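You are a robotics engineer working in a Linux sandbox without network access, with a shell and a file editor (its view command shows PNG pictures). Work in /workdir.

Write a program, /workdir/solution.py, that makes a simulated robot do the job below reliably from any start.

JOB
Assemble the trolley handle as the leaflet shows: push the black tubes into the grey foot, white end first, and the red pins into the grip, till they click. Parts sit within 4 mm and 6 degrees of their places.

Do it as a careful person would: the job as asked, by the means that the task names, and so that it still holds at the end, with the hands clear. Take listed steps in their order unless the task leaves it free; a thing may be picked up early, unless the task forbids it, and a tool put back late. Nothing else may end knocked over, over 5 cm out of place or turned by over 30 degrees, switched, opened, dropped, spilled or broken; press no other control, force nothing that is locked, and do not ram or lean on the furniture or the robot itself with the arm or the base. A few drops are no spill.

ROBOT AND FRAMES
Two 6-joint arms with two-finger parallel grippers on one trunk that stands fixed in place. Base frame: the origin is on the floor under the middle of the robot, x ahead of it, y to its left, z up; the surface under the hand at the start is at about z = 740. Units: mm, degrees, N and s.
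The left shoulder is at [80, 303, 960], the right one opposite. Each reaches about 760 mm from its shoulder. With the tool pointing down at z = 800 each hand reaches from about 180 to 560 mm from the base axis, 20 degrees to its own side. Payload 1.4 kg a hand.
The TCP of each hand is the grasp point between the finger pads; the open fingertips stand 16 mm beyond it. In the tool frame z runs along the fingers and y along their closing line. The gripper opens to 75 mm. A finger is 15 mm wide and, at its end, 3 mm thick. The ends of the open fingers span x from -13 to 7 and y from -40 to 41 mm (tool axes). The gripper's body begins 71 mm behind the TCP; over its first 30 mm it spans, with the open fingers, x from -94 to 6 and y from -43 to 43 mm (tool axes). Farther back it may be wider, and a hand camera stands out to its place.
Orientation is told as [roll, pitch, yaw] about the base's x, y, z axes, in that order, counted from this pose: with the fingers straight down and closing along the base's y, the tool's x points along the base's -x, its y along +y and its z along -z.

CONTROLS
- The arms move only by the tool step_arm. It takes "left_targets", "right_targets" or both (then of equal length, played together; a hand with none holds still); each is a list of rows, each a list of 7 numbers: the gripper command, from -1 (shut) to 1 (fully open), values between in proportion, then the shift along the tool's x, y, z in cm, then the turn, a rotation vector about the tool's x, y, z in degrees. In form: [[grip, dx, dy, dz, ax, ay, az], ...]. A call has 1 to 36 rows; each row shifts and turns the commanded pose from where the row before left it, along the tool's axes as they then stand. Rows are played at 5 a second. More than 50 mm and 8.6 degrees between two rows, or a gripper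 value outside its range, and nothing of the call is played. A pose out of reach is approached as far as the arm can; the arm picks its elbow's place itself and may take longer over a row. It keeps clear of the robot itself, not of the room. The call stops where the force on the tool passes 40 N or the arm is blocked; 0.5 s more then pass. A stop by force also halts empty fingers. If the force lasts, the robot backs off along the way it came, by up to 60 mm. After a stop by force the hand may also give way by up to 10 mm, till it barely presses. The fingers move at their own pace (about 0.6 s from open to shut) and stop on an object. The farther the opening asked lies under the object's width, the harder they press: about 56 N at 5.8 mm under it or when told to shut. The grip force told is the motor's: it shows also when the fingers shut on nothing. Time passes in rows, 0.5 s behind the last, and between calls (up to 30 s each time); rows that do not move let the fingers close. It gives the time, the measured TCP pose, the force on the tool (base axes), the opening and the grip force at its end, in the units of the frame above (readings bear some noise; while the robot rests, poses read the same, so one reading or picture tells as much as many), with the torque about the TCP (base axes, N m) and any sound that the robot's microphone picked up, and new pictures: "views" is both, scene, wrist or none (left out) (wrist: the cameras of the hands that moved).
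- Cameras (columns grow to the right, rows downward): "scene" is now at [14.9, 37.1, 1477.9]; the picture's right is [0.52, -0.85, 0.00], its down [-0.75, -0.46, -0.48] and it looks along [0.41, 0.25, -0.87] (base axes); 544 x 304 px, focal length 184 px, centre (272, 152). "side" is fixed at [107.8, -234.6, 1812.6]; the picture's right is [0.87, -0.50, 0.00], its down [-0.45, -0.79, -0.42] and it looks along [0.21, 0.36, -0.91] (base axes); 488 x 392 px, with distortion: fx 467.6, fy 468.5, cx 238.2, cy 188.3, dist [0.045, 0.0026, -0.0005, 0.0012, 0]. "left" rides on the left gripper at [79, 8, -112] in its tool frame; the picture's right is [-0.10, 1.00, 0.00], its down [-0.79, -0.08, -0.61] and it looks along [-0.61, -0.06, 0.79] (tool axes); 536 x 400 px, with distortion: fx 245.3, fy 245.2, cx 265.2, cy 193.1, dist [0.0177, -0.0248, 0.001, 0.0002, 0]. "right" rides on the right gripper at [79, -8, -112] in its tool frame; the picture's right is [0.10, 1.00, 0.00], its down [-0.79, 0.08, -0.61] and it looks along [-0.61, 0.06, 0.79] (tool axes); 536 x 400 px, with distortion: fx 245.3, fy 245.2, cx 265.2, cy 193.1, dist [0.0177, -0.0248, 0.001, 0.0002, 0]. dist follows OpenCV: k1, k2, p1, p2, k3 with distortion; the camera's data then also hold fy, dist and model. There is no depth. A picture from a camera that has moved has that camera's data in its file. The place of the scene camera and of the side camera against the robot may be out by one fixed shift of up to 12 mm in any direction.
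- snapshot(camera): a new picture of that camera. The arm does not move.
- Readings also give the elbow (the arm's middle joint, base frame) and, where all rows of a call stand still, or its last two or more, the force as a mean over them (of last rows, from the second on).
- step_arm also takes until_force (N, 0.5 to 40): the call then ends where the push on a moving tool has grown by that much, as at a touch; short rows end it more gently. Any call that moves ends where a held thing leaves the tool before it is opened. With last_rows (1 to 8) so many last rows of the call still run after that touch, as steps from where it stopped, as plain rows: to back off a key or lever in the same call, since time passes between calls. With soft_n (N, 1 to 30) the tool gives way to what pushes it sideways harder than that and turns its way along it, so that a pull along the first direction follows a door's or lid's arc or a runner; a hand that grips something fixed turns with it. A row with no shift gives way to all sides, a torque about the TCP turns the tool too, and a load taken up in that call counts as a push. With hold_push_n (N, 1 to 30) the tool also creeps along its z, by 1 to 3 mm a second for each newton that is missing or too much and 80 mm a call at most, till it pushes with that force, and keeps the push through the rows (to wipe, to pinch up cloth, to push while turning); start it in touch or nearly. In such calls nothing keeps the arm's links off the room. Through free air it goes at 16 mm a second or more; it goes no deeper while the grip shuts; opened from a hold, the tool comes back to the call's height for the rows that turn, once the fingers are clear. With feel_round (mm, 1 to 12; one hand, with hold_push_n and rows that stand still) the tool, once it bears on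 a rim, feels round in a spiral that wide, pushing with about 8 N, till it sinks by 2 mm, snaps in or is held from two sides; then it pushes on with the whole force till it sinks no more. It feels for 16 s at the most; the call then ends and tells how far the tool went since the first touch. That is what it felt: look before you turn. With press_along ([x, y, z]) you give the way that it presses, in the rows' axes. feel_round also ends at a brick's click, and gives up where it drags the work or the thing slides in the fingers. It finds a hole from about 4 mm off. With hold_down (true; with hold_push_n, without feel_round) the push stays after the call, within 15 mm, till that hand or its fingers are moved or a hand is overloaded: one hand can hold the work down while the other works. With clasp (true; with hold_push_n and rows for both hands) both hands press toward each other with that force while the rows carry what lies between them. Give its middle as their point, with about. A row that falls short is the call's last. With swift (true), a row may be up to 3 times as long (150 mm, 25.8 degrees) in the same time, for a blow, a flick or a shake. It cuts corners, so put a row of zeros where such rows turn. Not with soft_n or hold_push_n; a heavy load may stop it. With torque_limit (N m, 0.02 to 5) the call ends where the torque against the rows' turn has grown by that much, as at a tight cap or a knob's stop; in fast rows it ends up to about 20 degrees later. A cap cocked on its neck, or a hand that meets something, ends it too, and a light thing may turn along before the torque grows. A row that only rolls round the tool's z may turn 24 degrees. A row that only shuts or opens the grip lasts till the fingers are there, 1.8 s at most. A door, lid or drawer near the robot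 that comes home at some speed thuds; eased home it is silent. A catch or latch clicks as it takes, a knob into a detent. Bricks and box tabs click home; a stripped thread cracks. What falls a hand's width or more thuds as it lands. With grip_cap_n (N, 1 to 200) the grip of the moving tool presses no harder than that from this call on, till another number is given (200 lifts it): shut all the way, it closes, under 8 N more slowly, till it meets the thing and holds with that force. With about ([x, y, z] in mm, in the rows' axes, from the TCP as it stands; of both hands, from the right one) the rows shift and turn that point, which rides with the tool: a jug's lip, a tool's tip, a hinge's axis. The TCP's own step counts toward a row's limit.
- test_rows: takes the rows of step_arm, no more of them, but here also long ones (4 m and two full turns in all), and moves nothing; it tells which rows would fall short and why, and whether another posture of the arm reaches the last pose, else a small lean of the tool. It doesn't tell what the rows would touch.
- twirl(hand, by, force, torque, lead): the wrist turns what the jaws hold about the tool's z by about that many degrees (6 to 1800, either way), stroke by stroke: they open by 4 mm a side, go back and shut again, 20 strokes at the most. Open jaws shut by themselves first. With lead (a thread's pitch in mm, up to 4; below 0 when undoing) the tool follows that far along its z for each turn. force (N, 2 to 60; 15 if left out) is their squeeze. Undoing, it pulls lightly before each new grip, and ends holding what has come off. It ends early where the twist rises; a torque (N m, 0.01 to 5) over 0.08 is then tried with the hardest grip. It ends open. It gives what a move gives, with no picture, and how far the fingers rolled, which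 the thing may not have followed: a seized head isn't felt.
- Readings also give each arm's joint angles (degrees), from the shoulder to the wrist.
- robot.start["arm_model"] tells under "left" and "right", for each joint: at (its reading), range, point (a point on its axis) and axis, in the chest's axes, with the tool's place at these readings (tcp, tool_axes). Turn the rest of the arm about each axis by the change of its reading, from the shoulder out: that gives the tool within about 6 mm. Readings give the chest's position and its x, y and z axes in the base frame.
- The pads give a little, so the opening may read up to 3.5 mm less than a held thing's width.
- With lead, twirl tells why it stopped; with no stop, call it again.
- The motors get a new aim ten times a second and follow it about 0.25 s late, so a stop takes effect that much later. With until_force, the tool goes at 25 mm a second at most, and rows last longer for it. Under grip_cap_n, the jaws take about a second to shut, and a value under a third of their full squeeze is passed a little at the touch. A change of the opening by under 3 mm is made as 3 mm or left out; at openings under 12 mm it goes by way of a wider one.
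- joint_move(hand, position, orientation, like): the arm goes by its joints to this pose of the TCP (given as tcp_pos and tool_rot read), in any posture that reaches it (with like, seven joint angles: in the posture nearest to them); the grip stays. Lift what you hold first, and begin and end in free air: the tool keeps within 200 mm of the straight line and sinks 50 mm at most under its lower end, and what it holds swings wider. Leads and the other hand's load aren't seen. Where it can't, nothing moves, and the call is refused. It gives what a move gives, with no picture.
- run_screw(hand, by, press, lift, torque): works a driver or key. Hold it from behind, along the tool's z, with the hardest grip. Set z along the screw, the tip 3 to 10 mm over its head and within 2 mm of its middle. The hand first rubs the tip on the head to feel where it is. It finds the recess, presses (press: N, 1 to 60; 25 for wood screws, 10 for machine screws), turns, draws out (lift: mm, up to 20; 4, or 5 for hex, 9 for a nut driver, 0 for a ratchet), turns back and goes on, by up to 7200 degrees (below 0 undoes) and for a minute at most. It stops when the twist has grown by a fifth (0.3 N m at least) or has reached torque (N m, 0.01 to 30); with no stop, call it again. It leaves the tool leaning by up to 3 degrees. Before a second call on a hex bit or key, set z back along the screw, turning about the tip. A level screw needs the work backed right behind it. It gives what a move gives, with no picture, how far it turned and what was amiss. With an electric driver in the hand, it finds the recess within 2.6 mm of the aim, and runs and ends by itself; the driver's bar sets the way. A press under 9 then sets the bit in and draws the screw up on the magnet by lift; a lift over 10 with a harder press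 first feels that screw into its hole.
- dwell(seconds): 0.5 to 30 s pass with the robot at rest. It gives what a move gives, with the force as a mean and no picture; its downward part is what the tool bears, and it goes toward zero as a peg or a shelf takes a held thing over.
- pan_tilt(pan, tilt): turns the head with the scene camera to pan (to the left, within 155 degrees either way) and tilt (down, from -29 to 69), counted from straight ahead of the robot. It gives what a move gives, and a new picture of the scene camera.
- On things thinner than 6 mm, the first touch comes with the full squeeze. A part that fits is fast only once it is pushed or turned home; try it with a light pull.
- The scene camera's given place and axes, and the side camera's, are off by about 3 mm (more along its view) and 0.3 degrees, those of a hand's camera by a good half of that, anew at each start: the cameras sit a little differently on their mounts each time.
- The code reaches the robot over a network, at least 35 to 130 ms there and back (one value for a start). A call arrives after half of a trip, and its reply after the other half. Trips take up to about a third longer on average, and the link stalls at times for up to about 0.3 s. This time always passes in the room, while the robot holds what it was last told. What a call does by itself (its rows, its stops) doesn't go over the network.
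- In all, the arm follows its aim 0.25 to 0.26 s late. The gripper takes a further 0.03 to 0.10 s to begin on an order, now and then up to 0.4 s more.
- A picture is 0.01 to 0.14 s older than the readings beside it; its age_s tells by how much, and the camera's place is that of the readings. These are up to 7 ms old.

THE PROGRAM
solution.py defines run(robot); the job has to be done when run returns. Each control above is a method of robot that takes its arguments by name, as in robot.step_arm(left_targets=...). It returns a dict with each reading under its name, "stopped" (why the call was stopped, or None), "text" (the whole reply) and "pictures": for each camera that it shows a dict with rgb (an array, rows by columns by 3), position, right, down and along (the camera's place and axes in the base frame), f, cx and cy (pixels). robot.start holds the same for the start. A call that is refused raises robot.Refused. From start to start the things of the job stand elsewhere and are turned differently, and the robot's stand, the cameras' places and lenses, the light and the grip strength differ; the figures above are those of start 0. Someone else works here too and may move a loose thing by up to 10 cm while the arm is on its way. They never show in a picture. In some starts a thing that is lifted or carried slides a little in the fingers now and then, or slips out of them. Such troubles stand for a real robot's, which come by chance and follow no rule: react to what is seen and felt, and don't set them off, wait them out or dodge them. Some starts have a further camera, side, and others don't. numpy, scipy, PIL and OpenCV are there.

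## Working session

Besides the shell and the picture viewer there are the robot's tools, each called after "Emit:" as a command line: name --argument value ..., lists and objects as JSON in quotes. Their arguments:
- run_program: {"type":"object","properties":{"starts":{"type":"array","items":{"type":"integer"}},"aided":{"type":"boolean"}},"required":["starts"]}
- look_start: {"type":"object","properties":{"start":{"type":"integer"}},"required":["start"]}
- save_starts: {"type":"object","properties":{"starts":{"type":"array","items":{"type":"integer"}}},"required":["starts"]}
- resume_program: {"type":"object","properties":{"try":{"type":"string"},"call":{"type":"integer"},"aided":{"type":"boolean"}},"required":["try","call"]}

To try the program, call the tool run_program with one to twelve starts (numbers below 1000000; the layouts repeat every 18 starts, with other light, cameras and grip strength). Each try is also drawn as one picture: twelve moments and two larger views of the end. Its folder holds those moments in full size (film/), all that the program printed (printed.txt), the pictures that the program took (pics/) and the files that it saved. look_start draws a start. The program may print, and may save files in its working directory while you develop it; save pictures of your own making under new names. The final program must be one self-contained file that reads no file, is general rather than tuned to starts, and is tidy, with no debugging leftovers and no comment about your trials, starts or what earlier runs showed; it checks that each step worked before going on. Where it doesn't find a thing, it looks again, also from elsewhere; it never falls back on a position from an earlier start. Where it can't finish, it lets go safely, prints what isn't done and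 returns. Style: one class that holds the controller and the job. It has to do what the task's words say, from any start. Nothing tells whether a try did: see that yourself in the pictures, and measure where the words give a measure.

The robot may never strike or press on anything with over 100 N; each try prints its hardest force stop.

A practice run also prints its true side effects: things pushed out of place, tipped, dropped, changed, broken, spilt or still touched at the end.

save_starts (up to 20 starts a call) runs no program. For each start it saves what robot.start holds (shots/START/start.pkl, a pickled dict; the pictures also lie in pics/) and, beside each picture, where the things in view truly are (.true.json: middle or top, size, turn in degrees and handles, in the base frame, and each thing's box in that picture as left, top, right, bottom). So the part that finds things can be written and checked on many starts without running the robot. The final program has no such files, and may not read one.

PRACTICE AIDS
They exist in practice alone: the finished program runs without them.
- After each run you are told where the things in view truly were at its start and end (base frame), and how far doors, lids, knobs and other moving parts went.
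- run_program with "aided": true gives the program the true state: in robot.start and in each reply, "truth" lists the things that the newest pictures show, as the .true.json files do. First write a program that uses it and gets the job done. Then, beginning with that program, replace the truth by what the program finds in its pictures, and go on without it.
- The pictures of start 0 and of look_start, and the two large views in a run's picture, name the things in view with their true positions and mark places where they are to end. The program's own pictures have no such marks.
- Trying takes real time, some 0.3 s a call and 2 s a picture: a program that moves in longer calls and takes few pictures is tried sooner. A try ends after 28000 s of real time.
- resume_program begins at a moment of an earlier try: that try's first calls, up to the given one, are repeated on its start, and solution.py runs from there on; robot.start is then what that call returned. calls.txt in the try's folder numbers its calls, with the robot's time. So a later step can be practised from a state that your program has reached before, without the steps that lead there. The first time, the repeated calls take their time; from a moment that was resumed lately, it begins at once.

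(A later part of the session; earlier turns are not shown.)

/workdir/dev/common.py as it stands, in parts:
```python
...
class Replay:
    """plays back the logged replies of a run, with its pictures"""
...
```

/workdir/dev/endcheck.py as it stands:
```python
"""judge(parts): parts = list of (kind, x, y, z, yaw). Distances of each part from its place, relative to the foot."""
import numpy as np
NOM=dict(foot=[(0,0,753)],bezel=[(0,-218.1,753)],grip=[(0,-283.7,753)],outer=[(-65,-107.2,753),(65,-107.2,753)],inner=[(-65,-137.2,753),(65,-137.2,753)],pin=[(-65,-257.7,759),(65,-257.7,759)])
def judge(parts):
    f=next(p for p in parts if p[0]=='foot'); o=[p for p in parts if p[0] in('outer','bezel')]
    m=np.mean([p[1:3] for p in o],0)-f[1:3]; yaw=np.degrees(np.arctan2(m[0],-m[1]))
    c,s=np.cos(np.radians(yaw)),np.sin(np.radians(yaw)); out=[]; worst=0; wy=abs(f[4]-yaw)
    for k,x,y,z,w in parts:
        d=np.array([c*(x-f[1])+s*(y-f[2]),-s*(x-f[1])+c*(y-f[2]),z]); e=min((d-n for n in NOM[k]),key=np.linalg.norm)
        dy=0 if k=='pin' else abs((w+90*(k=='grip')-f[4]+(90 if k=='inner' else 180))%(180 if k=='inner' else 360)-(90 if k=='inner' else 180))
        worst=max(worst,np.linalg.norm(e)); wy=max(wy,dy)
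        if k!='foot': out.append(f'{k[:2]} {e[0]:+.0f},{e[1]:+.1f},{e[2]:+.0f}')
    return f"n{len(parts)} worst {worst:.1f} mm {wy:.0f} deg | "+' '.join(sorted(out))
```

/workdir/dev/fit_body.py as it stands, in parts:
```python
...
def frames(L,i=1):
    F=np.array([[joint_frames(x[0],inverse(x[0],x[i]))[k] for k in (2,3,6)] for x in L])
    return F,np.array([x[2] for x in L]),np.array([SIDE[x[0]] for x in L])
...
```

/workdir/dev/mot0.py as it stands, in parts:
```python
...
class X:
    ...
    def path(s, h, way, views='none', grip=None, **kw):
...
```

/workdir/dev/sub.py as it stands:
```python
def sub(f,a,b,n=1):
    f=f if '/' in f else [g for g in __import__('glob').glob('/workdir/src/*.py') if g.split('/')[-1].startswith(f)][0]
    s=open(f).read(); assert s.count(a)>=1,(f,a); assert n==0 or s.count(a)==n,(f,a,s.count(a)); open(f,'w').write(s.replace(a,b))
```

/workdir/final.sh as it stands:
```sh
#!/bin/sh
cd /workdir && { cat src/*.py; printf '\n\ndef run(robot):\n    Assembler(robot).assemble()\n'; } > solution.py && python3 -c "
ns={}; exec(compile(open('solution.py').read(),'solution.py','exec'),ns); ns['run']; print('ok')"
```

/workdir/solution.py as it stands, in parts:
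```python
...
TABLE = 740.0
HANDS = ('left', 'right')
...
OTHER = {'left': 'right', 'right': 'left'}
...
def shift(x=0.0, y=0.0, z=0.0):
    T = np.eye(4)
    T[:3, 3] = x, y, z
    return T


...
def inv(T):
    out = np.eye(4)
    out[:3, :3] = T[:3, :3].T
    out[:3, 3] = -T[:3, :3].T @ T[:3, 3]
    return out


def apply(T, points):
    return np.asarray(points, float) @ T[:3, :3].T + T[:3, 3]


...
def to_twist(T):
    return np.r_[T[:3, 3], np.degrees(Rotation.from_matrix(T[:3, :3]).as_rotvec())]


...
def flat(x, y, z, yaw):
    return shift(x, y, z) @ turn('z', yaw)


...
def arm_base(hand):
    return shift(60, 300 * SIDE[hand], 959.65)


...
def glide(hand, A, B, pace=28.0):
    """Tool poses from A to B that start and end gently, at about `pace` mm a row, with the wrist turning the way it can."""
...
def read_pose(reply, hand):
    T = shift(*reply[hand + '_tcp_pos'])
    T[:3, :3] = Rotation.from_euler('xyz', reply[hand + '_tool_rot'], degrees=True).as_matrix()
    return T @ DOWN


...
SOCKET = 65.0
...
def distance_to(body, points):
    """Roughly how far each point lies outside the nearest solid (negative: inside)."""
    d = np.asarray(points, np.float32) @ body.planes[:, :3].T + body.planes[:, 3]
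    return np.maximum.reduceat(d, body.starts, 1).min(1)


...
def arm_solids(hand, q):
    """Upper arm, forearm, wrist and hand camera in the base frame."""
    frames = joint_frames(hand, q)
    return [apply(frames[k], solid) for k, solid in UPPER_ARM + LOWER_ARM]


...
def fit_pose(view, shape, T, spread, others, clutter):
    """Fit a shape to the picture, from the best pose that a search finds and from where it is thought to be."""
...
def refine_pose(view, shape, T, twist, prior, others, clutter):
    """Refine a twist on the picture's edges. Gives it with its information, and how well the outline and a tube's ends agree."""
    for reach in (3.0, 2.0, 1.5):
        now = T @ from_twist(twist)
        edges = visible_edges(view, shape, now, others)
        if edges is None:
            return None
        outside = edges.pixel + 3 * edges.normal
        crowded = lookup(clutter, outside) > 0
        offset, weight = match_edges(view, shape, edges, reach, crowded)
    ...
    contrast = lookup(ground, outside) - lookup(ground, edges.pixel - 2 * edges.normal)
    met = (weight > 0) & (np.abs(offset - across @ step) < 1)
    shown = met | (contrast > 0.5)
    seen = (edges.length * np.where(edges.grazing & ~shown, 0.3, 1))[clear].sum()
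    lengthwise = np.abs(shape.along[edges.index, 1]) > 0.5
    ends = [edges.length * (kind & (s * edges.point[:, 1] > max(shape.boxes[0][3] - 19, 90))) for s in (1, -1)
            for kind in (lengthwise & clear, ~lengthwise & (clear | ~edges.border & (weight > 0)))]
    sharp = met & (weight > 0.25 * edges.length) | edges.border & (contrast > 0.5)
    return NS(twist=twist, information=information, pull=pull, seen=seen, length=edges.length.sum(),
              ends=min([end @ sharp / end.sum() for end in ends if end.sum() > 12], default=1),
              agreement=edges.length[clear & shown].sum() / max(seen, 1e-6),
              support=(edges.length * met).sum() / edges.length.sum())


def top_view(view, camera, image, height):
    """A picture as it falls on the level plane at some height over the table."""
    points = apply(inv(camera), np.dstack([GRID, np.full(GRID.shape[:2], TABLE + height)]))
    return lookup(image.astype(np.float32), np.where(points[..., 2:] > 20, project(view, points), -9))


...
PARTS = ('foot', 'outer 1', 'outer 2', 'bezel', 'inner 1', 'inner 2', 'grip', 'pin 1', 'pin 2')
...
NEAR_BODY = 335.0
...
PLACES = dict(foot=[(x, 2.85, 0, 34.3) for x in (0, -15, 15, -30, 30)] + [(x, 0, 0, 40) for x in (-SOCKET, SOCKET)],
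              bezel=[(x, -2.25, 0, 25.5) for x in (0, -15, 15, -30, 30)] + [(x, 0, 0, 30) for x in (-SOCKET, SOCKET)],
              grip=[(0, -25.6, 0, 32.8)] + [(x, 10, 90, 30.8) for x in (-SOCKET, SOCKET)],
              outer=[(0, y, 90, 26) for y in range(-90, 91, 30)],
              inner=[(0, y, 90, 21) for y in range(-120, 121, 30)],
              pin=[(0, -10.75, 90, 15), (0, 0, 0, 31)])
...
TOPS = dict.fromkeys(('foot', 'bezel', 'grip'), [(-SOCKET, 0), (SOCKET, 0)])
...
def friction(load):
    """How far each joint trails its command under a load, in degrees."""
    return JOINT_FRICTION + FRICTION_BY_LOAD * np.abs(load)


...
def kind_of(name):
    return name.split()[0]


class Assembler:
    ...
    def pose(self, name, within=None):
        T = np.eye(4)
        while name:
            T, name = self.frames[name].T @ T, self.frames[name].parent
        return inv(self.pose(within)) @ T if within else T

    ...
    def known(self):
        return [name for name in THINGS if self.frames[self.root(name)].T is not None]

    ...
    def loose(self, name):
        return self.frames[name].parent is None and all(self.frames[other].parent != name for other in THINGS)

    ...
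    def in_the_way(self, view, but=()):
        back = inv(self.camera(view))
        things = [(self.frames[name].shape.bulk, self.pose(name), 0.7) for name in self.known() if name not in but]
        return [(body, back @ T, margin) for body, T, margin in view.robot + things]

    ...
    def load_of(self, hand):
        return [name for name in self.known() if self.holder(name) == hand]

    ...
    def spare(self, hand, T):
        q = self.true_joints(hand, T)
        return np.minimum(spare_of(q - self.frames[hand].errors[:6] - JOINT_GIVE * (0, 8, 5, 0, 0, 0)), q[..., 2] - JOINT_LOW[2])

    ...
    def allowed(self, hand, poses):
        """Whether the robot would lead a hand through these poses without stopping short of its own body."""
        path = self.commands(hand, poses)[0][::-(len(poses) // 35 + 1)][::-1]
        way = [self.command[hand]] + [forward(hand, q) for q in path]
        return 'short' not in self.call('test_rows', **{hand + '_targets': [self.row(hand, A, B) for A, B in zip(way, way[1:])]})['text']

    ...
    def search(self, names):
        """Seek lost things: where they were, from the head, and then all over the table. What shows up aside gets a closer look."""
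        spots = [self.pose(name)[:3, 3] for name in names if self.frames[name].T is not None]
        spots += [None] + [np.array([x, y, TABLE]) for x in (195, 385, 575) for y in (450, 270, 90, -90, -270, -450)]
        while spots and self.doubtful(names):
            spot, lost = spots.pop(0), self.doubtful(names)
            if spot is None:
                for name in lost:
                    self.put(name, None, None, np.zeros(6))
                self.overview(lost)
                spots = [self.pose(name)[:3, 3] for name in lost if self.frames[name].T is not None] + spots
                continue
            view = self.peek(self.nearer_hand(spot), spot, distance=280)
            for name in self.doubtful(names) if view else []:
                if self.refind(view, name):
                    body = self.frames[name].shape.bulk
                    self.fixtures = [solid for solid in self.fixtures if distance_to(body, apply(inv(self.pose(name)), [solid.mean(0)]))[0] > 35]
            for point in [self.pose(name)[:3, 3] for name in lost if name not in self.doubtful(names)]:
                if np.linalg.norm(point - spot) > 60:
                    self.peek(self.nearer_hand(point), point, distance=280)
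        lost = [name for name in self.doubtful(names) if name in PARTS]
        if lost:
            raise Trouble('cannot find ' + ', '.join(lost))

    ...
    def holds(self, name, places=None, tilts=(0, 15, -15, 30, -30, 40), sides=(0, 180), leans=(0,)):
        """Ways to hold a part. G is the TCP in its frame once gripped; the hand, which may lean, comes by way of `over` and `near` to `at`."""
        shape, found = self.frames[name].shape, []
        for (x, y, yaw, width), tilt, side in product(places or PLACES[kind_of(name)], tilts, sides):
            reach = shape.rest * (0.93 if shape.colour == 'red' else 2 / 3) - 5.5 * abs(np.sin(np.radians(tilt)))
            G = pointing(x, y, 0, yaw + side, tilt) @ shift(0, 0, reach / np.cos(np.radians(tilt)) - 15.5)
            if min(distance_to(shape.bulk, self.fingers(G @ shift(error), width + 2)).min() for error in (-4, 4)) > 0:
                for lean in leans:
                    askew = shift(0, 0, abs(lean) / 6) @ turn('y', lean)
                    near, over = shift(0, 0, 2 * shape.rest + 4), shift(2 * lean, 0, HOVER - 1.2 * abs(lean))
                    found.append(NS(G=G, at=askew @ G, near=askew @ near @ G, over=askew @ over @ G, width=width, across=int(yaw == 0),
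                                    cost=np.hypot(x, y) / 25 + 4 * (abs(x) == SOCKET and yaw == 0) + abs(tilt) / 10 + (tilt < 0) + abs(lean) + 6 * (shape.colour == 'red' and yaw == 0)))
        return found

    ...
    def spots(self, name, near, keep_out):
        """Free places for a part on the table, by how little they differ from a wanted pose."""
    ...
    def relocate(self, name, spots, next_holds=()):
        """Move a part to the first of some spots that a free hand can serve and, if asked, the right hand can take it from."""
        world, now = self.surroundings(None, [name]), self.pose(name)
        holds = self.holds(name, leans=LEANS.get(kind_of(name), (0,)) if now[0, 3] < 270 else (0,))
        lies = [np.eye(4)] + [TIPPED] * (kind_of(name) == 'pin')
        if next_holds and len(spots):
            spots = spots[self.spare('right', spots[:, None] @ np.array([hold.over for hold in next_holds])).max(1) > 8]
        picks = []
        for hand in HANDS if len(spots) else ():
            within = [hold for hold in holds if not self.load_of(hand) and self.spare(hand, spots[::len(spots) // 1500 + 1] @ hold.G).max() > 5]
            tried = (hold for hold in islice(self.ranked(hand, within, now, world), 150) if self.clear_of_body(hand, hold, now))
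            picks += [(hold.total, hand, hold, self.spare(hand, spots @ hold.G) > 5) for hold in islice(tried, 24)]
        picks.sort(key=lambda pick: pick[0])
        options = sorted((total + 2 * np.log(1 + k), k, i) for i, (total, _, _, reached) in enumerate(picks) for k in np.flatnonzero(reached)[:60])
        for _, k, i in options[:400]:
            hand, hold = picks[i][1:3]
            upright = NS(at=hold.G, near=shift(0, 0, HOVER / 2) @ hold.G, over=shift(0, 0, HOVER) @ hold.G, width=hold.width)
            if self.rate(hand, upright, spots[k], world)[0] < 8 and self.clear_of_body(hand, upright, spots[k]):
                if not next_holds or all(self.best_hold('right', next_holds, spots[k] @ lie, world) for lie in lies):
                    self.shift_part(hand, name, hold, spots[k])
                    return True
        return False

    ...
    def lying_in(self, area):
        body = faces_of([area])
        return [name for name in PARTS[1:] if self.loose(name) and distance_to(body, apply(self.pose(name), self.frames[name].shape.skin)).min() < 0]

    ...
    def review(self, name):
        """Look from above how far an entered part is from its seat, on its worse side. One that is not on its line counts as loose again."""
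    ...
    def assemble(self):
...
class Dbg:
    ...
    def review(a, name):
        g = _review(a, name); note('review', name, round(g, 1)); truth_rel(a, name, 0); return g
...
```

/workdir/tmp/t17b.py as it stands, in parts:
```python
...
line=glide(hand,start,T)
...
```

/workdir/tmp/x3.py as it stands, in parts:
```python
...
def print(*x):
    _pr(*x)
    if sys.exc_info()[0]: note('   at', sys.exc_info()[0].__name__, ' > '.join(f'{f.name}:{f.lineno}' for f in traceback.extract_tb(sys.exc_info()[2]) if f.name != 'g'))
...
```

Emit:
resume_program --try "043_start189" --call 809 --aided true

```text
start 189: the program ran to its end; ended at 1416 s after 69 calls; force stops 0; side effects: none; picture: runs/046_start189/film.png
truly, at the start (base frame, mm): handle foot middle [593.0, 332.0, 753.0], turned 38.0 degrees; guide bezel middle [473.0, 443.0, 753.0], turned -1.0 degrees; inner tube middle [345.0, -126.0, 747.0], turned 3.0 degrees; inner tube middle [425.0, -87.0, 747.0], turned -10.0 degrees; hand grip middle [612.0, -419.0, 753.0], turned 121.0 degrees; outer tube middle [326.0, 248.0, 749.0], turned -7.0 degrees; outer tube middle [453.0, 272.0, 749.0], turned 7.0 degrees; lock pin middle [620.0, -133.0, 748.0], turned -75.0 degrees; lock pin middle [497.0, -97.0, 748.0], turned -121.0 degrees; pin block middle [378.0, -315.0, 750.0], turned -90.0 degrees
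truly, at the end (base frame, mm): handle foot middle [461.0, 259.0, 753.0], turned -6.0 degrees; guide bezel middle [437.0, 43.0, 753.0], turned -6.0 degrees; inner tube middle [511.0, 116.0, 753.0], turned -6.0 degrees; inner tube middle [381.0, 130.0, 753.0], turned -6.0 degrees; hand grip middle [430.0, -22.0, 753.0], turned -96.0 degrees; outer tube middle [385.0, 160.0, 753.0], turned -6.0 degrees; outer tube middle [514.0, 146.0, 753.0], turned -6.0 degrees; lock pin middle [498.0, -3.0, 759.0], turned -86.0 degrees; lock pin middle [368.0, 11.0, 760.0], turned -158.0 degrees; pin block middle [378.0, -315.0, 750.0], turned -90.0 degrees
DONE
```

```bash
cd /workdir && cut -c1-200 runs/046_start189/notes.txt; python3 - <<'E'
import sys; sys.path.insert(0,'/workdir/dev')
from endcheck import *
print(judge([('foot',461,259,753,-6),('bezel',437,43,753,-6),('inner',511,116,753,-6),('inner',381,130,753,-6),('grip',430,-22,753,-96),('outer',385,160,753,-6),('outer',514,146,753,-6),('pin',498,-3,759,0),('pin',368,11,760,0)]))
E
```

```text
[809 1305s] inspect
[809 1305s] join bezel 0
review bezel 5.9
     true [  -1.6 -224.4    0. ] yaw -5.0 -6.0 z [740.0, 766.0] [740.0, 766.0] est [   0.  -223.1    0.2] sd [0.09, 0.33, 0.08, 0.06, 0.04, 0.18]
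[812 1310s] grasp left foot
[820 1324s] grasp right bezel
[827 1334s] slide bezel 0 8
[827 1334s] push_home bezel 0
shove 0 4 [828] off [-0.2 -0.9  0.2] rot [-0.1  0.1 -0. ] FR [-3.1, -4.0, 0.0] FL [0.6, 0.4, 17.2] w 35.3 25.2
shove -3 7 [829] off [-0.1 -1.1  0.4] rot [-0.7  0.1 -0.1] FR [1.1, 2.3, 2.6] FL [0.7, -0.1, 15.0] w 35.3 25.2
[829 1339s] release right
[832 1344s] release left
review bezel -1.6
     true [  -0.3 -217.2    0. ] yaw -6.0 -6.0 z [740.0, 766.0] [740.0, 766.0] est [   0.1 -216.3    0.2] sd [0.2, 0.33, 0.24, 0.14, 0.21, 0.19]
[838 1353s] join grip 0
review grip 1.6
     true [  -1.2 -284.7    0. ] yaw -98.0 -6.0 z [740.0, 766.0] [740.0, 766.0] est [   0.  -282.4    0.2] sd [0.11, 0.47, 0.1, 0.04, 0.05, 0.22]
[841 1357s] grasp left foot
[849 1368s] grasp right grip
[857 1380s] slide grip 0 8
[857 1380s] push_home grip 0
shove -2 4 [858] off [ 0.7 -0.7  0.2] rot [-0.2  0.1  0.2] FR [-2.5, -3.2, 0.0] FL [1.1, -0.2, 15.6] w 35.3 32.3
shove -3 7 [859] off [-0.1 -1.3  0.7] rot [ 0.  -0.2  0.2] FR [-0.7, -1.2, 2.1] FL [-2.1, -0.2, 15.8] w 35.3 32.3
[859 1385s] release right
[862 1390s] release left
review grip -1.4
     true [  -1.5 -282.7    0. ] yaw -96.0 -6.0 z [740.0, 766.0] [740.0, 766.0] est [   0.  -280.8    0. ] sd [0.26, 0.48, 0.27, 0.14, 0.25, 0.23]
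[868 1400s] join pin 1 -65.0
review pin 1 -1.5
     true [ -66.6 -256.4    7. ] yaw -158.0 -6.0 z [744.0, 775.0] [740.0, 766.0] est [ -64.8 -256.2    4.5] sd [0.4, 1.31, 0.31, 0.22, 0.22, 0.19]
[871 1402s] join pin 2 65.0
review pin 2 -0.6
     true [  64.2 -256.7    6. ] yaw -86.0 -6.0 z [744.0, 775.0] [740.0, 766.0] est [  64.9 -256.5    5.8] sd [0.27, 0.92, 0.37, 0.17, 0.17, 0.21]
PRINT DONE
cpu 8
CK end call 878 t 1415.6
n9 worst 1.5 mm 0 deg | be -0,+0.8,+0 gr -0,+1.0,+0 in +0,+0.5,+0 in -0,+0.2,+0 ou +0,+0.5,+0 ou +0,+0.7,+0 pi +0,+1.3,+0 pi -0,+1.0,+1
```

```bash
cd /workdir && python3 - <<'E'
import sys; sys.path.insert(0,'dev')
from sub import sub
sub('h_',"""        elif self.review(name) < 2.5 and thing.home if latches else -3 < self.review(name) < 1.3:
            return
""","""        else:
            gap = self.review(name)
            if (thing.home and gap < 2.5) if latches else -3 < gap < 1:
                return
""")
E
./final.sh && cat > dev/lint.py <<'E'
import ast,re,collections
src=open('/workdir/solution.py').read(); tree=ast.parse(src)
words=collections.Counter(re.findall(r'[A-Za-z_]\w*',src))
for n in ast.walk(tree):
    if isinstance(n,(ast.FunctionDef,ast.ClassDef)) and words[n.name]<2 and n.name not in('run','__init__'): print('unused def',n.name)
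    if isinstance(n,ast.FunctionDef):
        loads={m.id for m in ast.walk(n) if isinstance(m,ast.Name) and isinstance(m.ctx,ast.Load)}
        for m in ast.walk(n):
            if isinstance(m,ast.Name) and isinstance(m.ctx,ast.Store) and m.id not in loads and m.id!='_': print('unused local',n.name,m.id)
        for a in n.args.args:
            if a.arg not in loads and a.arg!='self': print('unused arg',n.name,a.arg)
for n in tree.body:
    if isinstance(n,ast.Assign):
        for t in n.targets:
            if isinstance(t,ast.Name) and words[t.id]<2: print('unused const',t.id)
    if isinstance(n,(ast.Import,ast.ImportFrom)):
        for a in n.names:
            if words[a.asname or a.name]<2: print('unused import',a.name)
st={m.attr for m in ast.walk(tree) if isinstance(m,ast.Attribute) and isinstance(m.ctx,ast.Store)}|{k.arg for m in ast.walk(tree) if isinstance(m,ast.Call) and getattr(m.func,'id','')=='NS' for k in m.keywords if k.arg}
ld={m.attr for m in ast.walk(tree) if isinstance(m,ast.Attribute) and isinstance(m.ctx,ast.Load)}
print('attrs never read',st-ld)
L=src.split('\n'); print(len(L),'lines; >140:',sum(len(l)>140 for l in L),'>150:',sum(len(l)>150 for l in L))
for i,l in enumerate(L):
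    if len(l)>150: print(i+1,len(l),l.strip())
E
python3 dev/lint.py; grep -n -i "truth\|start0\|debug\|open(\|pickle\|trial\|tried\|earlier" solution.py
```

```text
ok
attrs never read {'twist'}
2056 lines; >140: 32 >150: 8
472 152 return NS(index=i, point=shape.point[i], pixel=pixel[i], normal=normal, tangent=tangent, border=solid[0] != solid[1], length=span * shape.length[i],
825 160 rise, *slopes = linprog([1, 0, 0], -np.c_[np.ones(len(floor)), points[:, 1], -points[:, 0]], -floor, bounds=[(0, None), (-0.3, 0.3), (-0.2, 0.2)]).x
1130 157 reply = self.call('joint_move', hand=hand, position=here[hand + '_tcp_pos'], orientation=here[hand + '_tool_rot'], like=here[hand + '_joint angles'])
1214 161 wide = [[start, shift(*(x, y * SIDE[hand], 0) - P[:3, 3]) @ P, T] for P in (T, line[len(line) // 2], start) for x in (300, 380) for y in (300, 150, 450)]
1333 185 cost=np.hypot(x, y) / 25 + 4 * (abs(x) == SOCKET and yaw == 0) + abs(tilt) / 10 + (tilt < 0) + abs(lean) + 6 * (shape.colour == 'red' and yaw == 0)))
1631 152 holds = self.holds(name, [(0, y, 90, PLACES[kind][0][3]) for y in ys], (20, 30, 10, 38) if deep and kind == 'inner' else (38, 30, 20, 10), (0,))
1660 167 cost += np.maximum(320 - (sites @ (-SOCKET, -245, 0, 1))[:, 0], 0) / 8 + np.maximum(10 - room, 0) + np.maximum(8 - spare, 0) + 100 * ((spare < 4) | (room < 2))
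1685 164 others = sorted(set(self.lying_in(area)) - {name}, key=lambda other: distance_to(self.frames[other].shape.bulk, apply(inv(self.pose(other)), points)).min())
1561:            tried = (hold for hold in islice(self.ranked(hand, within, now, world), 150) if self.clear_of_body(hand, hold, now))
1562:            picks += [(hold.total, hand, hold, self.spare(hand, spots @ hold.G) > 5) for hold in islice(tried, 24)]
```

```bash
cd /workdir && awk 'length>140{print FILENAME":"FNR": "$0}' src/*.py
```

```text
src/b_shapes.py:138:         foot=make_shape(foot, (), [(-88, 88, 9.5, 20), (-81.8, 81.8, -14.3, 9.5), (-81.8, -48.2, -20, -14.3), (48.2, 81.8, -20, -14.3)], 13),
src/c_vision.py:126:     return NS(index=i, point=shape.point[i], pixel=pixel[i], normal=normal, tangent=tangent, border=solid[0] != solid[1], length=span * shape.length[i],
src/c_vision.py:164:         score = np.einsum('mnk,nk->m', lookup(edge_map(view, shape, blur), pixels), wanted) / len(k) - 0.004 * ((twists @ whiten.T) ** 2).sum(1)
src/c_vision.py:281:     around = filled if shape.colour != 'red' else np.maximum(filled, cv2.blur(top_view(view, camera, 1 - view.mat, 0), (25, 25)) * known - 0.25)
src/c_vision.py:287:         return cv2.filter2D(evidence, -1, inside, borderType=cv2.BORDER_CONSTANT) - cv2.filter2D(bare, -1, band, borderType=cv2.BORDER_CONSTANT)
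src/d_state.py:42: STEPS = (('outer', -SOCKET), ('outer', SOCKET), ('bezel', 0), ('inner', -SOCKET), ('inner', SOCKET), ('grip', 0), ('pin', SOCKET), ('pin', -SOCKET))
src/d_state.py:177:             rise, *slopes = linprog([1, 0, 0], -np.c_[np.ones(len(floor)), points[:, 1], -points[:, 0]], -floor, bounds=[(0, None), (-0.3, 0.3), (-0.2, 0.2)]).x
src/e_see.py:64:         return fit_pose(view, self.frames[name].shape, self.pose(name, eye) if T is None else T, spread, self.in_the_way(view, [name]), clutter)
src/f_move.py:8:         """The joint readings that put a hand truly at T, how far beyond them the soft joints must be told to go for a push, and their friction."""
src/f_move.py:50:             if np.linalg.norm(to_twist(inv(self.command[hand]) @ read_pose(reply, hand))[3:]) > 7 + np.linalg.norm(reply[hand + '_ft_force']) / 2:
src/f_move.py:63:         reply = self.call('joint_move', hand=hand, position=here[hand + '_tcp_pos'], orientation=here[hand + '_tool_rot'], like=here[hand + '_joint angles'])
src/f_move.py:113:         things = [apply(self.pose(name), solid) for name in self.known() if name not in but for solid in self.frames[name].shape.bulk.solids]
src/f_move.py:118:             rest += [apply(self.pose(OTHER[hand] + ' base') @ inv(arm_base(OTHER[hand])), solid) for solid in arm_solids(OTHER[hand], other.true_q)]
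src/f_move.py:147:         wide = [[start, shift(*(x, y * SIDE[hand], 0) - P[:3, 3]) @ P, T] for P in (T, line[len(line) // 2], start) for x in (300, 380) for y in (300, 150, 450)]
src/g_plan.py:65:                     self.fixtures = [solid for solid in self.fixtures if distance_to(body, apply(inv(self.pose(name)), [solid.mean(0)]))[0] > 35]
src/g_plan.py:76:         """Ways to hold a part. G is the TCP in its frame once gripped; the hand, which may lean, comes by way of `over` and `near` to `at`."""
src/g_plan.py:86:                                     cost=np.hypot(x, y) / 25 + 4 * (abs(x) == SOCKET and yaw == 0) + abs(tilt) / 10 + (tilt < 0) + abs(lean) + 6 * (shape.colour == 'red' and yaw == 0)))
src/g_plan.py:112:         down = [shift(-5) @ T @ (A + share * (B - A)) for A, B in ((hold.over, hold.near), (hold.near, hold.at)) for share in (0, 0.33, 0.67, 1)]
src/g_plan.py:113:         return self.allowed(hand, glide(hand, self.pose(hand), ready, 90) + glide(hand, ready, shift(NEAR_BODY - over[0, 3]) @ over, 90) + down)
src/g_plan.py:313:             within = [hold for hold in holds if not self.load_of(hand) and self.spare(hand, spots[::len(spots) // 1500 + 1] @ hold.G).max() > 5]
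src/g_plan.py:317:         options = sorted((total + 2 * np.log(1 + k), k, i) for i, (total, _, _, reached) in enumerate(picks) for k in np.flatnonzero(reached)[:60])
src/g_plan.py:328:         """Draw a part that no hand can take toward one of them, with the shut fingertips pressed on its top. Tells whether there was a way."""
src/g_plan.py:330:         body, tops, options = apply(T, thing.shape.skin), np.reshape([(x, y, thing.shape.rest) for x, y in TOPS[kind_of(name)]], (-1, 3)), []
src/g_plan.py:344:         free = (option for option in options if not self.mishaps(option[2][1]) and all(self.room(option[1], P, 0, world) > 8 for P in option[2]))
src/h_job.py:17:         holds = self.holds(name, [(0, y, 90, PLACES[kind][0][3]) for y in ys], (20, 30, 10, 38) if deep and kind == 'inner' else (38, 30, 20, 10), (0,))
src/h_job.py:39:         sites = np.array([flat(x, y, TABLE + 13, yaw) for x in range(300, 561, 15) for y in range(-45, 391, 15) for yaw in range(-45, 46, 5)])
src/h_job.py:46:         cost += np.maximum(320 - (sites @ (-SOCKET, -245, 0, 1))[:, 0], 0) / 8 + np.maximum(10 - room, 0) + np.maximum(8 - spare, 0) + 100 * ((spare < 4) | (room < 2))
src/h_job.py:51:             if all(any(self.room(hand, T, 40, world) > margin for T in sites[k] @ poses[spares[k] > 4]) for hand, poses, spares in stations):
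src/h_job.py:57:         return [name for name in PARTS[1:] if self.loose(name) and distance_to(body, apply(self.pose(name), self.frames[name].shape.skin)).min() < 0]
src/h_job.py:71:         others = sorted(set(self.lying_in(area)) - {name}, key=lambda other: distance_to(self.frames[other].shape.bulk, apply(inv(self.pose(other)), points)).min())
src/h_job.py:187:         """Lead the right hand on from T along the y of a line, while its push rises and eases off again and the left hand bears against it."""
src/h_job.py:294:         """Look from above how far an entered part is from its seat, on its worse side. One that is not on its line counts as loose again."""
```

```bash
cd /workdir && cp solution.py tmp/before_wrap.py && python3 - <<'E'
import sys; sys.path.insert(0,'dev')
from sub import sub
def wrap(f,a,b,indent):
    sub(f,a+' '+b,a+'\n'+' '*indent+b)
wrap('b_',"(-81.8, 81.8, -14.3, 9.5),","(-81.8, -48.2, -20, -14.3)",35)
sub('c_',"""border=solid[0] != solid[1], length=span * shape.length[i],
              grazing=""","""border=solid[0] != solid[1],
              length=span * shape.length[i], grazing=""")
sub('c_',"""wanted) / len(k) - 0.004 * ((twists @ whiten.T) ** 2).sum(1)
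""","""wanted) / len(k)
        score = score - 0.004 * ((twists @ whiten.T) ** 2).sum(1)
""")
sub('c_',"""    around = filled if shape.colour != 'red' else np.maximum(filled, cv2.blur(top_view(view, camera, 1 - view.mat, 0), (25, 25)) * known - 0.25)
""","""    around = filled
    if shape.colour == 'red':
        around = np.maximum(filled, cv2.blur(top_view(view, camera, 1 - view.mat, 0), (25, 25)) * known - 0.25)
""")
sub('c_',"""        return cv2.filter2D(evidence, -1, inside, borderType=cv2.BORDER_CONSTANT) - cv2.filter2D(bare, -1, band, borderType=cv2.BORDER_CONSTANT)
""","""        return (cv2.filter2D(evidence, -1, inside, borderType=cv2.BORDER_CONSTANT)
                - cv2.filter2D(bare, -1, band, borderType=cv2.BORDER_CONSTANT))
""")
wrap('d_',"('inner', SOCKET),","('grip', 0)",9)
sub('d_',"""            rise, *slopes = linprog([1, 0, 0], -np.c_[np.ones(len(floor)), points[:, 1], -points[:, 0]], -floor, bounds=[(0, None), (-0.3, 0.3), (-0.2, 0.2)]).x
""","""            underside = np.c_[np.ones(len(floor)), points[:, 1], -points[:, 0]]
            rise, *slopes = linprog([1, 0, 0], -underside, -floor, bounds=[(0, None), (-0.3, 0.3), (-0.2, 0.2)]).x
""")
sub('e_',"""        return fit_pose(view, self.frames[name].shape, self.pose(name, eye) if T is None else T, spread, self.in_the_way(view, [name]), clutter)
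""","""        T = self.pose(name, eye) if T is None else T
        return fit_pose(view, self.frames[name].shape, T, spread, self.in_the_way(view, [name]), clutter)
""")
sub('f_',"The joint readings that put a hand truly at T, how far beyond them the soft joints must be told to go for a push, and their friction.","The joint readings that put a hand truly at T, the lead that the soft joints need for a push, and their friction.")
sub('f_',"""            if np.linalg.norm(to_twist(inv(self.command[hand]) @ read_pose(reply, hand))[3:]) > 7 + np.linalg.norm(reply[hand + '_ft_force']) / 2:
""","""            lag = to_twist(inv(self.command[hand]) @ read_pose(reply, hand))
            if np.linalg.norm(lag[3:]) > 7 + np.linalg.norm(reply[hand + '_ft_force']) / 2:
""")
wrap('f_',"orientation=here[hand + '_tool_rot'],","like=",26)
wrap('f_',"for name in self.known() if name not in but","for solid in self.frames[name].shape.bulk.solids]",18)
sub('f_',"""            rest += [apply(self.pose(OTHER[hand] + ' base') @ inv(arm_base(OTHER[hand])), solid) for solid in arm_solids(OTHER[hand], other.true_q)]
""","""            base = self.pose(OTHER[hand] + ' base') @ inv(arm_base(OTHER[hand]))
            rest += [apply(base, solid) for solid in arm_solids(OTHER[hand], other.true_q)]
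""")
wrap('f_',"- P[:3, 3]) @ P, T]","for P in (T, line[",16)
sub('g_',"""                    body = self.frames[name].shape.bulk
                    self.fixtures = [solid for solid in self.fixtures if distance_to(body, apply(inv(self.pose(name)), [solid.mean(0)]))[0] > 35]
""","""                    body, back = self.frames[name].shape.bulk, inv(self.pose(name))
                    self.fixtures = [solid for solid in self.fixtures if distance_to(body, apply(back, [solid.mean(0)]))[0] > 35]
""")
sub('g_',"Ways to hold a part. G is the TCP in its frame once gripped; the hand, which may lean, comes by way of `over` and `near` to `at`.","Ways to hold a part. G is the TCP in its frame once gripped; the hand, which may lean, comes by `over` and `near` to `at`.")
sub('g_',"""                    found.append(NS(G=G, at=askew @ G, near=askew @ near @ G, over=askew @ over @ G, width=width, across=int(yaw == 0),
                                    cost=np.hypot(x, y) / 25 + 4 * (abs(x) == SOCKET and yaw == 0) + abs(tilt) / 10 + (tilt < 0) + abs(lean) + 6 * (shape.colour == 'red' and yaw == 0)))
""","""                    cost = (np.hypot(x, y) / 25 + 4 * (abs(x) == SOCKET and yaw == 0) + abs(tilt) / 10 + (tilt < 0) + abs(lean)
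                            + 6 * (shape.colour == 'red' and yaw == 0))
                    found.append(NS(G=G, at=askew @ G, near=askew @ near @ G, over=askew @ over @ G,
                                    width=width, across=int(yaw == 0), cost=cost))
""")
wrap('g_',"((hold.over, hold.near), (hold.near, hold.at))","for share",16)
sub('g_',"""        return self.allowed(hand, glide(hand, self.pose(hand), ready, 90) + glide(hand, ready, shift(NEAR_BODY - over[0, 3]) @ over, 90) + down)
""","""        there = glide(hand, self.pose(hand), ready, 90) + glide(hand, ready, shift(NEAR_BODY - over[0, 3]) @ over, 90)
        return self.allowed(hand, there + down)
""")
sub('g_',"""        picks = []
        for hand in HANDS if len(spots) else ():
            within = [hold for hold in holds if not self.load_of(hand) and self.spare(hand, spots[::len(spots) // 1500 + 1] @ hold.G).max() > 5]
            tried = (hold""","""        picks, sample = [], spots[::len(spots) // 1500 + 1]
        for hand in HANDS if len(spots) else ():
            within = [hold for hold in holds if not self.load_of(hand) and self.spare(hand, sample @ hold.G).max() > 5]
            clear = (hold""")
sub('g_',"islice(tried, 24)","islice(clear, 24)")
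wrap('g_',"in enumerate(picks)","for k in np.flatnonzero(reached)",25)
sub('g_',"Draw a part that no hand can take toward one of them, with the shut fingertips pressed on its top. Tells whether there was a way.","Draw a part that no hand can take toward one of them, with the shut fingertips on its top. Tells whether there was a way.")
sub('g_',"""        body, tops, options = apply(T, thing.shape.skin), np.reshape([(x, y, thing.shape.rest) for x, y in TOPS[kind_of(name)]], (-1, 3)), []
""","""        body, options = apply(T, thing.shape.skin), []
        tops = np.reshape([(x, y, thing.shape.rest) for x, y in TOPS[kind_of(name)]], (-1, 3))
""")
wrap('g_',"free = (option for option in options","if not self.mishaps",16)
sub('h_',"""        holds = self.holds(name, [(0, y, 90, PLACES[kind][0][3]) for y in ys], (20, 30, 10, 38) if deep and kind == 'inner' else (38, 30, 20, 10), (0,))
""","""        tilts = (20, 30, 10, 38) if deep and kind == 'inner' else (38, 30, 20, 10)
        holds = self.holds(name, [(0, y, 90, PLACES[kind][0][3]) for y in ys], tilts, (0,))
""")
wrap('h_',"[flat(x, y, TABLE + 13, yaw)","for x in range(300, 561, 15)",26)
sub('h_',""", 0) / 8 + np.maximum(10 - room, 0) + np.maximum(8 - spare, 0)""",""", 0) / 8
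        cost += np.maximum(10 - room, 0) + np.maximum(8 - spare, 0)""")
wrap('h_',"poses[spares[k] > 4])","for hand, poses, spares in stations):",19)
wrap('h_',"return [name for name in PARTS[1:]","if self.loose(name)",16)
wrap('h_',"others = sorted(set(self.lying_in(area)) - {name},","key=",24)
sub('h_',"Lead the right hand on from T along the y of a line, while its push rises and eases off again and the left hand bears against it.","Lead the right hand on from T along the y of a line; its push rises and eases off, and the left hand bears against it.")
sub('h_',"Look from above how far an entered part is from its seat, on its worse side. One that is not on its line counts as loose again.","Look how far an entered part is from its seat, on its worse side. One that is not on its line counts as loose again.")
sub('c_',"Refine a twist on the picture's edges. Gives it with its information, and how well the outline and a tube's ends agree.","Refine a twist on the picture's edges. Gives what they tell of it, and how well the outline and a tube's ends agree.")
sub('c_',"NS(twist=twist, information=information","NS(information=information")
E
./final.sh && python3 dev/lint.py; awk 'length>140{print FILENAME":"FNR": "$0}' src/*.py; cat dev/mock_all.py | head -30; grep -n '^ *#\|"""' solution.py | cut -c1-170
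```

```text
ok
attrs never read set()
2082 lines; >140: 0 >150: 0
exec(open('/workdir/dev/mock.py').read())
traced(Assembler,['shift_part','set_free','join','recover'])
_print=lambda *a:None
for run in sys.argv[1:]:
    LOG.clear(); t=time.time(); a=load(run,'survey',Mock).boot(); a.survey=lambda:None
    try: a.assemble()
    except Exception: note('PRINT',traceback.format_exc()[-600:])
    open(f'/workdir/tmp/mock_{run}.txt','w').write('\n'.join(LOG))
    sys.stdout.write(f"{run} L{int(run.split('start')[1])%18} site {a.site[:2,3] if a.site is not None else 0} moves {sum('shift_part' in l for l in LOG)} tests {a.tests} {time.time()-t:.0f}s "+' | '.join(l.replace('PRINT ','') for l in LOG if l.startswith(('PRINT','!!','dragged')))[:600]+'\n'); sys.stdout.flush()
1:"""Two-handed assembly of the trolley handle.
4:"""
22:# ---------------------------------------------------------------- geometry
61:    """Carries a twist of the frame at T over to the frame that T is given in."""
81:    """A tool pose with the fingers down, turned by yaw and then tipped forward by tilt."""
85:# ---------------------------------------------------------------- arms
98:    """Frames behind each of the six joints, then that of the TCP."""
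114:    """Base-frame shift of the TCP and turn of the tool for one radian of each joint."""
122:    """A force at a point, as force and torque about the origin of T."""
127:    """What the arm's weight puts on each joint, in N m."""
134:    """Joint angles for one or many TCP poses; where a pose is too far off, the elbow comes out straight."""
149:    """The degrees left to the nearest joint limit (negative: out of reach)."""
158:    """A tool pose moved toward the shoulder as far as needed to leave the arm well bent."""
164:    """Tool poses from A to B that start and end gently, at about `pace` mm a row, with the wrist turning the way it can."""
182:# ---------------------------------------------------------------- shapes
183:# A part's frame has its origin in the part's middle, x across the handle, y toward the foot's closed back and z up.
184:# A pin's y runs from its head to its tip.
194:    """Four walls round a rectangular bore along y; outer and bore list (y, half width, half height)."""
202:    """A round solid along y; rings list (y, radius)."""
231:    """Points spread over the faces of convex solids."""
242:    """The planes that bound some convex solids, and where each solid's planes begin in that list."""
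249:    """Roughly how far each point lies outside the nearest solid (negative: inside)."""
255:    """Whether the line from the eye toward each point meets a solid within `reach` times the way to the point."""
266:    """Points along every true edge of a union of convex solids, with the faces that meet there.
270:    """
345:    """Upper arm, forearm, wrist and hand camera in the base frame."""
350:# ---------------------------------------------------------------- pictures
363:    """The convex outline, in mm, of grid cells as OpenCV lists them."""
381:    """Sort the pixels by colour, against the mat's as it shows where the table is expected to be bare."""
402:    """Pixels of points given in the camera's frame."""
413:    """Fill the outlines of convex solids whose frame stands at T in the camera's."""
437:    """How the points' pixels move with a twist of their frame."""
444:    """The edge points that the camera sees of a shape at T; others lists (solids, pose, margin) of what may hide them."""
478:    """How much each pixel looks like the ground that this shape stands out from."""
483:    """Per pixel the slope of the ground and the doubled direction of any edge, both about 1 on a clean edge."""
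496:    """The twist, within a covariance, that lays these edges best on the picture's: sampling from coarse to fine."""
520:    """For each edge point the offset to the picture's nearest edge along its normal, and a weight."""
544:    """Fit a shape to the picture, from the best pose that a search finds and from where it is thought to be."""
557:    """Refine a twist on the picture's edges. Gives what they tell of it, and how well the outline and a tube's ends agree."""
591:    """A picture as it falls on the level plane at some height over the table."""
604:    """Weights of the cells inside a footprint and of those in a band round it."""
614:    """Where on the table a shape's outline fits the picture best: a list of (score, pose)."""
656:# ---------------------------------------------------------------- the controller and the job
677:# Where a part can be gripped: x, y, the jaws' turn in the part's frame, and the width between the pads.
685:# How far the hand may lean over a tube's flank to keep clear of the trunk, and how a pin lies once it has tipped onto its nose.
689:# Where a part has a flat top to put the fingertips on.
693:# For each kind of part: the y of its seat in the foot's frame, and how far it slides from the first touch to there.
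700:    """A step did not come out as planned."""
704:    """How far each joint trails its command under a load, in degrees."""
709:    """A pin that stands in the grip's frame, a gap over its place."""
718:    """Keeps one estimate of both arms' errors and of every part's pose, and builds the handle with it."""
745:    # ---- the estimate: a tree of frames with one covariance over all their errors
761:        """How the frame's own twist, as seen from another frame, depends on all errors."""
794:        """Allow for a held part's sliding and pivoting between the pads."""
798:        """Let a thing ride with another frame from now on."""
805:        """Forget where a thing was and set it anew."""
812:        """Set a part in the work: a pin rides with the grip, any other part with the foot."""
817:        """Set a thing on the table. A pin may lie on its head alone or tipped onto its nose."""
824:        """Let a part that has been laid across others rest on top of them, with its middle as low as can be. Tells whether it does."""
847:        """Bring the estimate up to a reply of the robot."""
883:    # ---- seeing
886:        """The robot and tall fixtures as (solids, pose, margin); the arm that carries the camera is not in its view."""
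923:        """Lay several things on the picture as one, where each alone could be taken for its neighbour."""
949:        """Fit one thing to a hand's picture and take the result in. Tells whether it agreed, or None where too little shows."""
965:        """Weigh whether a nearly symmetric part lies as thought or turned end for end."""
985:        """Take in all that the newest picture of a hand shows."""
1005:        """The pixels in which the named things are to be sought: on the table, and not explained by anything else."""
1012:        """Seek a thing anywhere in a hand's picture; keep its old pose unless the new one is borne out."""
1027:        """Add what a picture shows of the mat to the known extent of the table."""
1039:        """Set the named things where the head's picture shows them."""
1060:        """Whatever else stands on the table, as upright prisms round what it hides of the mat."""
1068:        """The bench stands in a corner: walls rise behind its far and left edges, and furniture adjoins its right one."""
1077:    # ---- moving
1083:        """The joint readings that put a hand truly at T, the lead that the soft joints need for a push, and their friction."""
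1098:        """Play paths of commanded joint angles, one for each hand that moves."""
1136:        """After a stop the commanded pose is known only roughly; a joint move on the spot sets it anew."""
1145:        """The joint commands that lead a hand through true poses, ahead of the joints' friction, and the state that they leave it in."""
1155:        """Lead hands through true poses; pushes lists the wrench to exert at each pose."""
1163:        """Correct in free air till a point that rides with the tool is where it would be with the tool at T."""
1183:    # ---- keeping clear
1189:        """All that an arm has to keep clear of; without a hand, the other arm is taken to be out of the way."""
1208:        """The least clearance of a hand at T and of the points that it carries; negative where it would touch."""
1216:        """Whether the robot would lead a hand through these poses without stopping short of its own body."""
1222:        """Stops that might lead a hand from one pose to another: plain ways at rising heights, then ways that turn the tool elsewhere."""
1233:        """Legs of tool poses that lead to T over whatever lies between, or none."""
1262:    # ---- finding things
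1265:        """Look over the whole table with the head, the free hands out of the way."""
1273:        """Bring a hand's camera over a point and study the picture."""
1301:        """Find all things, and learn both arms' errors from several views of them."""
1310:        """Seek lost things: where they were, from the head, and then all over the table. What shows up aside gets a closer look."""
1333:    # ---- taking and laying down
1336:        """Ways to hold a part. G is the TCP in its frame once gripped; the hand, which may lean, comes by `over` and `near` to `at`."""
1352:        """How often the present step has failed with the tool about here."""
1356:        """What speaks against holding a part that lies at T in this way, and how far the jaws may open there."""
1367:        """Whether the robot lets a hand come down to a hold near its own trunk, with something to spare."""
1380:        """The holds that will do for a part at T, the best first."""
1395:        """The farthest that any point of a thing has gone since it was thought to be at a pose."""
1400:        """Close a hand on a part in the best of some ways, looking before each step. A way that fails is shunned."""
1415:        """Open a hand over a part, and tell whether the hold still suits it as it is seen from there."""
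1457:        """See that a carried part is still between the fingers, and where."""
1471:        """Where the tool has to be for the part that it holds to be at T."""
1475:        """Open a hand a little, leave what it held to the table, and go up."""
1493:        """Of an entered part only the depth is open; a tube droops by its play."""
1501:        """A thing lies flat; the foot tips forward onto its tubes' ends while neither a hand nor the bezel holds them up."""
1508:        """Carry a part to a place on the table."""
1524:        """Empty a hand without harm, whatever it was doing, and raise it."""
1542:    # ---- making room
1545:        """For each cell of the table, how far it is from the table's edge, from ground not yet seen and from anything on it."""
1555:        """Free places for a part on the table, by how little they differ from a wanted pose."""
1569:        """Move a part to the first of some spots that a free hand can serve and, if asked, the right hand can take it from."""
1593:        """Draw a part that no hand can take toward one of them, with the shut fingertips on its top. Tells whether there was a way."""
1636:    # ---- where to build
1639:        """The ground that a part covers on its way to its seat, with room for the fingers."""
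1644:        """How the right hand holds a part to put it on: tubes from behind, with the camera looking along them."""
1658:        """Where the hands have to go during the assembly: for each step the hand, and the poses that would do in the foot's frame."""
1673:        """The place for the foot from which both hands reach all that is to come, with little to clear away."""
1699:        """Move a part out of an area and out of the whole working zone. Tells whether there was a way."""
1707:        """Improve the lie of a part that no hand can take: drag it, or take its nearest neighbour away. Tells whether there was a way."""
1728:        """Whether the foot is far off its site, or just far enough to put a seat out of the right hand's reach."""
1734:        """Return the work to its site after someone has moved it: the bare foot is carried, a longer piece is slid."""
1747:        """Get a part into the right hand, by way of a place on the table where it cannot be taken as it lies."""
1762:    # ---- pushing parts together
1765:        """Where a part is to end on the line at x, or a gap short of that."""
1771:        """The point, in a part's frame, that enters first."""
1775:        """Where a part's nose is against its seat: across, how far it has still to go, and up."""
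1779:        """The wrench with which the left hand holds the foot down."""
1784:        """Take hold of the foot with the left hand, near the line of the push, and press it level to the table."""
1797:        """Look at the work with the cameras of the hands that are on it."""
1812:        """Bring the part in the right hand in line with its seat, but for a small offset across and up."""
1827:        """Lead the right hand on from T along the y of a line; its push rises and eases off, and the left hand bears against it."""
1840:        """Lead the held part along its line to a gap from its seat. Gives how far it went."""
1848:        """Find the mouth with the part's nose and enter it.
1851:        """
1870:        """Push an entered part on to about a gap from its seat, no harder than it takes."""
1881:        """Press a part that has no latch till it goes no farther."""
1887:        """Where the shut fingertips go to press: into a black tube's open end, or onto a pin's head."""
1895:        """Press a black tube or a pin from behind till it snaps in: harder each time, and against any drift of the fingertips."""
1934:        """Look how far an entered part is from its seat, on its worse side. One that is not on its line counts as loose again."""
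1947:        """The holds with which the right hand can lead a part from one gap to another, at a cost where they barely can."""
1956:        """Bring a tube, the bezel or the grip, and start it on its way."""
1968:        """How a pin held at G is best turned about its axis on its way into a hole: a rating, negative if no turn will do, and the turn."""
1979:        """Stand a pin in its hole in the grip, deep enough to pass the silver tube's wall. The left camera watches its tip."""
1999:        """Put a part in its place and see that it is home. One that has no latch is pushed again unless it clearly is."""
2026:    # ---- the job
2029:        """Do a step; after trouble, free the hands, find what has moved, and try again. Tells whether it came off."""
2051:        """Fill a place with the part that is already on its way there, or else with the nearest of its kind."""
2060:        """See that the parts fitted last have not undone the others."""
```

```bash
cd /workdir && cat > tmp/smoke.py <<'E'
import sys; sys.path.insert(0,'dev')
from common import *
R=Replay(sys.argv[1]); ns={}; exec(compile(open('/workdir/solution.py').read(),'solution.py','exec'),ns)
try: ns['run'](R)
except Done: pass
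print('reached call',R.n,'of',R.L[-1][0])
E
(time python3 tmp/smoke.py 043_start180) 2>&1 | tail -12 &
python3 dev/mock_all.py 042_start143 042_start28 043_start100 2>&1 | tail -5; wait
```

```text
Trouble: stopped in row 7 (left hand): the held thing left the tool; the commanded pose is now the measured one
replay diverged at 76 step_arm test_rows
reached call 75 of 765

real	0m19.232s
user	0m18.340s
sys	0m0.667s
042_start143 L17 site [420.   0.] moves 7 tests 122 13s dragged bezel [780.9 161.9 753. ] [662.1 179.3 753. ] | The handle is assembled.
042_start28 L10 site [390. 150.] moves 9 tests 624 80s dragged outer 2 [195.4 256.5 749. ] [294.4 270.6 749. ] | dragged inner 2 [187.6 -11.6 746.5] [248.6  91.7 746.5] | The handle is assembled.
043_start100 L10 site [390. 330.] moves 6 tests 254 34s dragged outer 2 [188.5 260.9 749. ] [261.3 294.  749. ] | dragged inner 2 [180.8  -7.6 746.5] [244.3  94.2 746.5] | The handle is assembled.
```

```bash
cd /workdir && grep -n -A8 "PRINT Trouble" runs/043_start180/notes.txt | head -14 | cut -c1-160; cat > tmp/smoke2.py <<'E'
import sys; sys.path.insert(0,'dev')
from common import *
for src in (f'/workdir/runs/{sys.argv[1]}/solution.py','/workdir/solution.py'):
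    R=Replay(sys.argv[1],int(sys.argv[3])); ns={}; exec(compile(open(src).read(),'solution.py','exec'),ns)
    A=ns['Assembler']; m=A.measure
    def measure(a,view,name):
        r=m(a,view,name)
        if R.n>=int(sys.argv[2]) and name=='foot': sys.stdout.write(f'  {R.n} {name} {r} {to_twist(a.pose(name)).round(1)}\n')
        return r
    A.measure=measure
    try: A(R).assemble()
    except Done: pass
    print('reached',R.n)
E
python3 tmp/smoke.py 043_start181 2>&1 | tail -5 &
python3 tmp/smoke2.py 043_start180 55 80; wait
```

```text
7:PRINT Trouble: stopped in row 7 (left hand): the held thing left the tool; the commanded pose is now the measured one
8-   at Trouble attempt:1985 > place_foot:1677 > relocate:1550 > shift_part:1475 > lay_down:1478 > travel:1219 > follow:1130 > send:1082 > step:1104
9-[52 98s] recover
10-[52 98s] set_command right
11-[53 98s] set_command left
12-[54 99s] search
13-[57 102s] shift_part left foot
14-[57 102s] grasp left foot
15-[71 124s] release left
--
22:PRINT Trouble: stopped in row 6 (right hand): the held thing left the tool; the commanded pose is now the measured one
23-   at Trouble attempt:1985 > fit_next:2006 > join:1955 > enter:1910 > make_room:1670 > put_aside:1659 > relocate:1550 > shift_part:1474 > lift:1416 > move:11
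24-[85 149s] recover
25-[85 149s] set_command right
Trouble: stopped in row 7 (left hand): the held thing left the tool; the commanded pose is now the measured one
  57 foot True [439.3 295.2 753.   -0.   -0.  -11.6]
  60 foot True [438.7 296.  753.   -0.   -0.1 -11.2]
  62 foot True [438.6 295.7 752.9  -0.   -0.2 -11.3]
  66 foot True [438.3 294.8 804.4  -0.4  -0.2 -12. ]
  69 foot True [421.1 253.7 804.3  -0.1  -0.2   5.1]
  75 foot True [419.9 255.5 753.    0.   -0.1   5.6]
  80 foot True [420.2 255.6 753.    0.   -0.1   5.6]
reached 80
Trouble: stopped in row 7 (left hand): the held thing left the tool; the commanded pose is now the measured one
  57 foot True [439.6 296.  753.   -0.   -0.  -11.6]
  60 foot True [440.2 296.5 753.   -0.   -0.1 -11.3]
  62 foot True [440.1 296.5 753.   -0.   -0.1 -11.4]
  66 foot True [439.9 295.6 804.4  -0.4  -0.2 -12.1]
  69 foot True [422.8 254.6 804.2  -0.1  -0.2   5. ]
replay diverged at 76 step_arm test_rows
reached 75
Trouble: 'right'
replay diverged at 594 test_rows step_arm
reached call 593 of 760
```

```bash
cd /workdir && ./final.sh && rm -rf tmp/src_047 && cp -r src tmp/src_047 && md5sum solution.py
```

```text
ok
cf5118f6b2b1eee747d84d69750becc5  solution.py
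```

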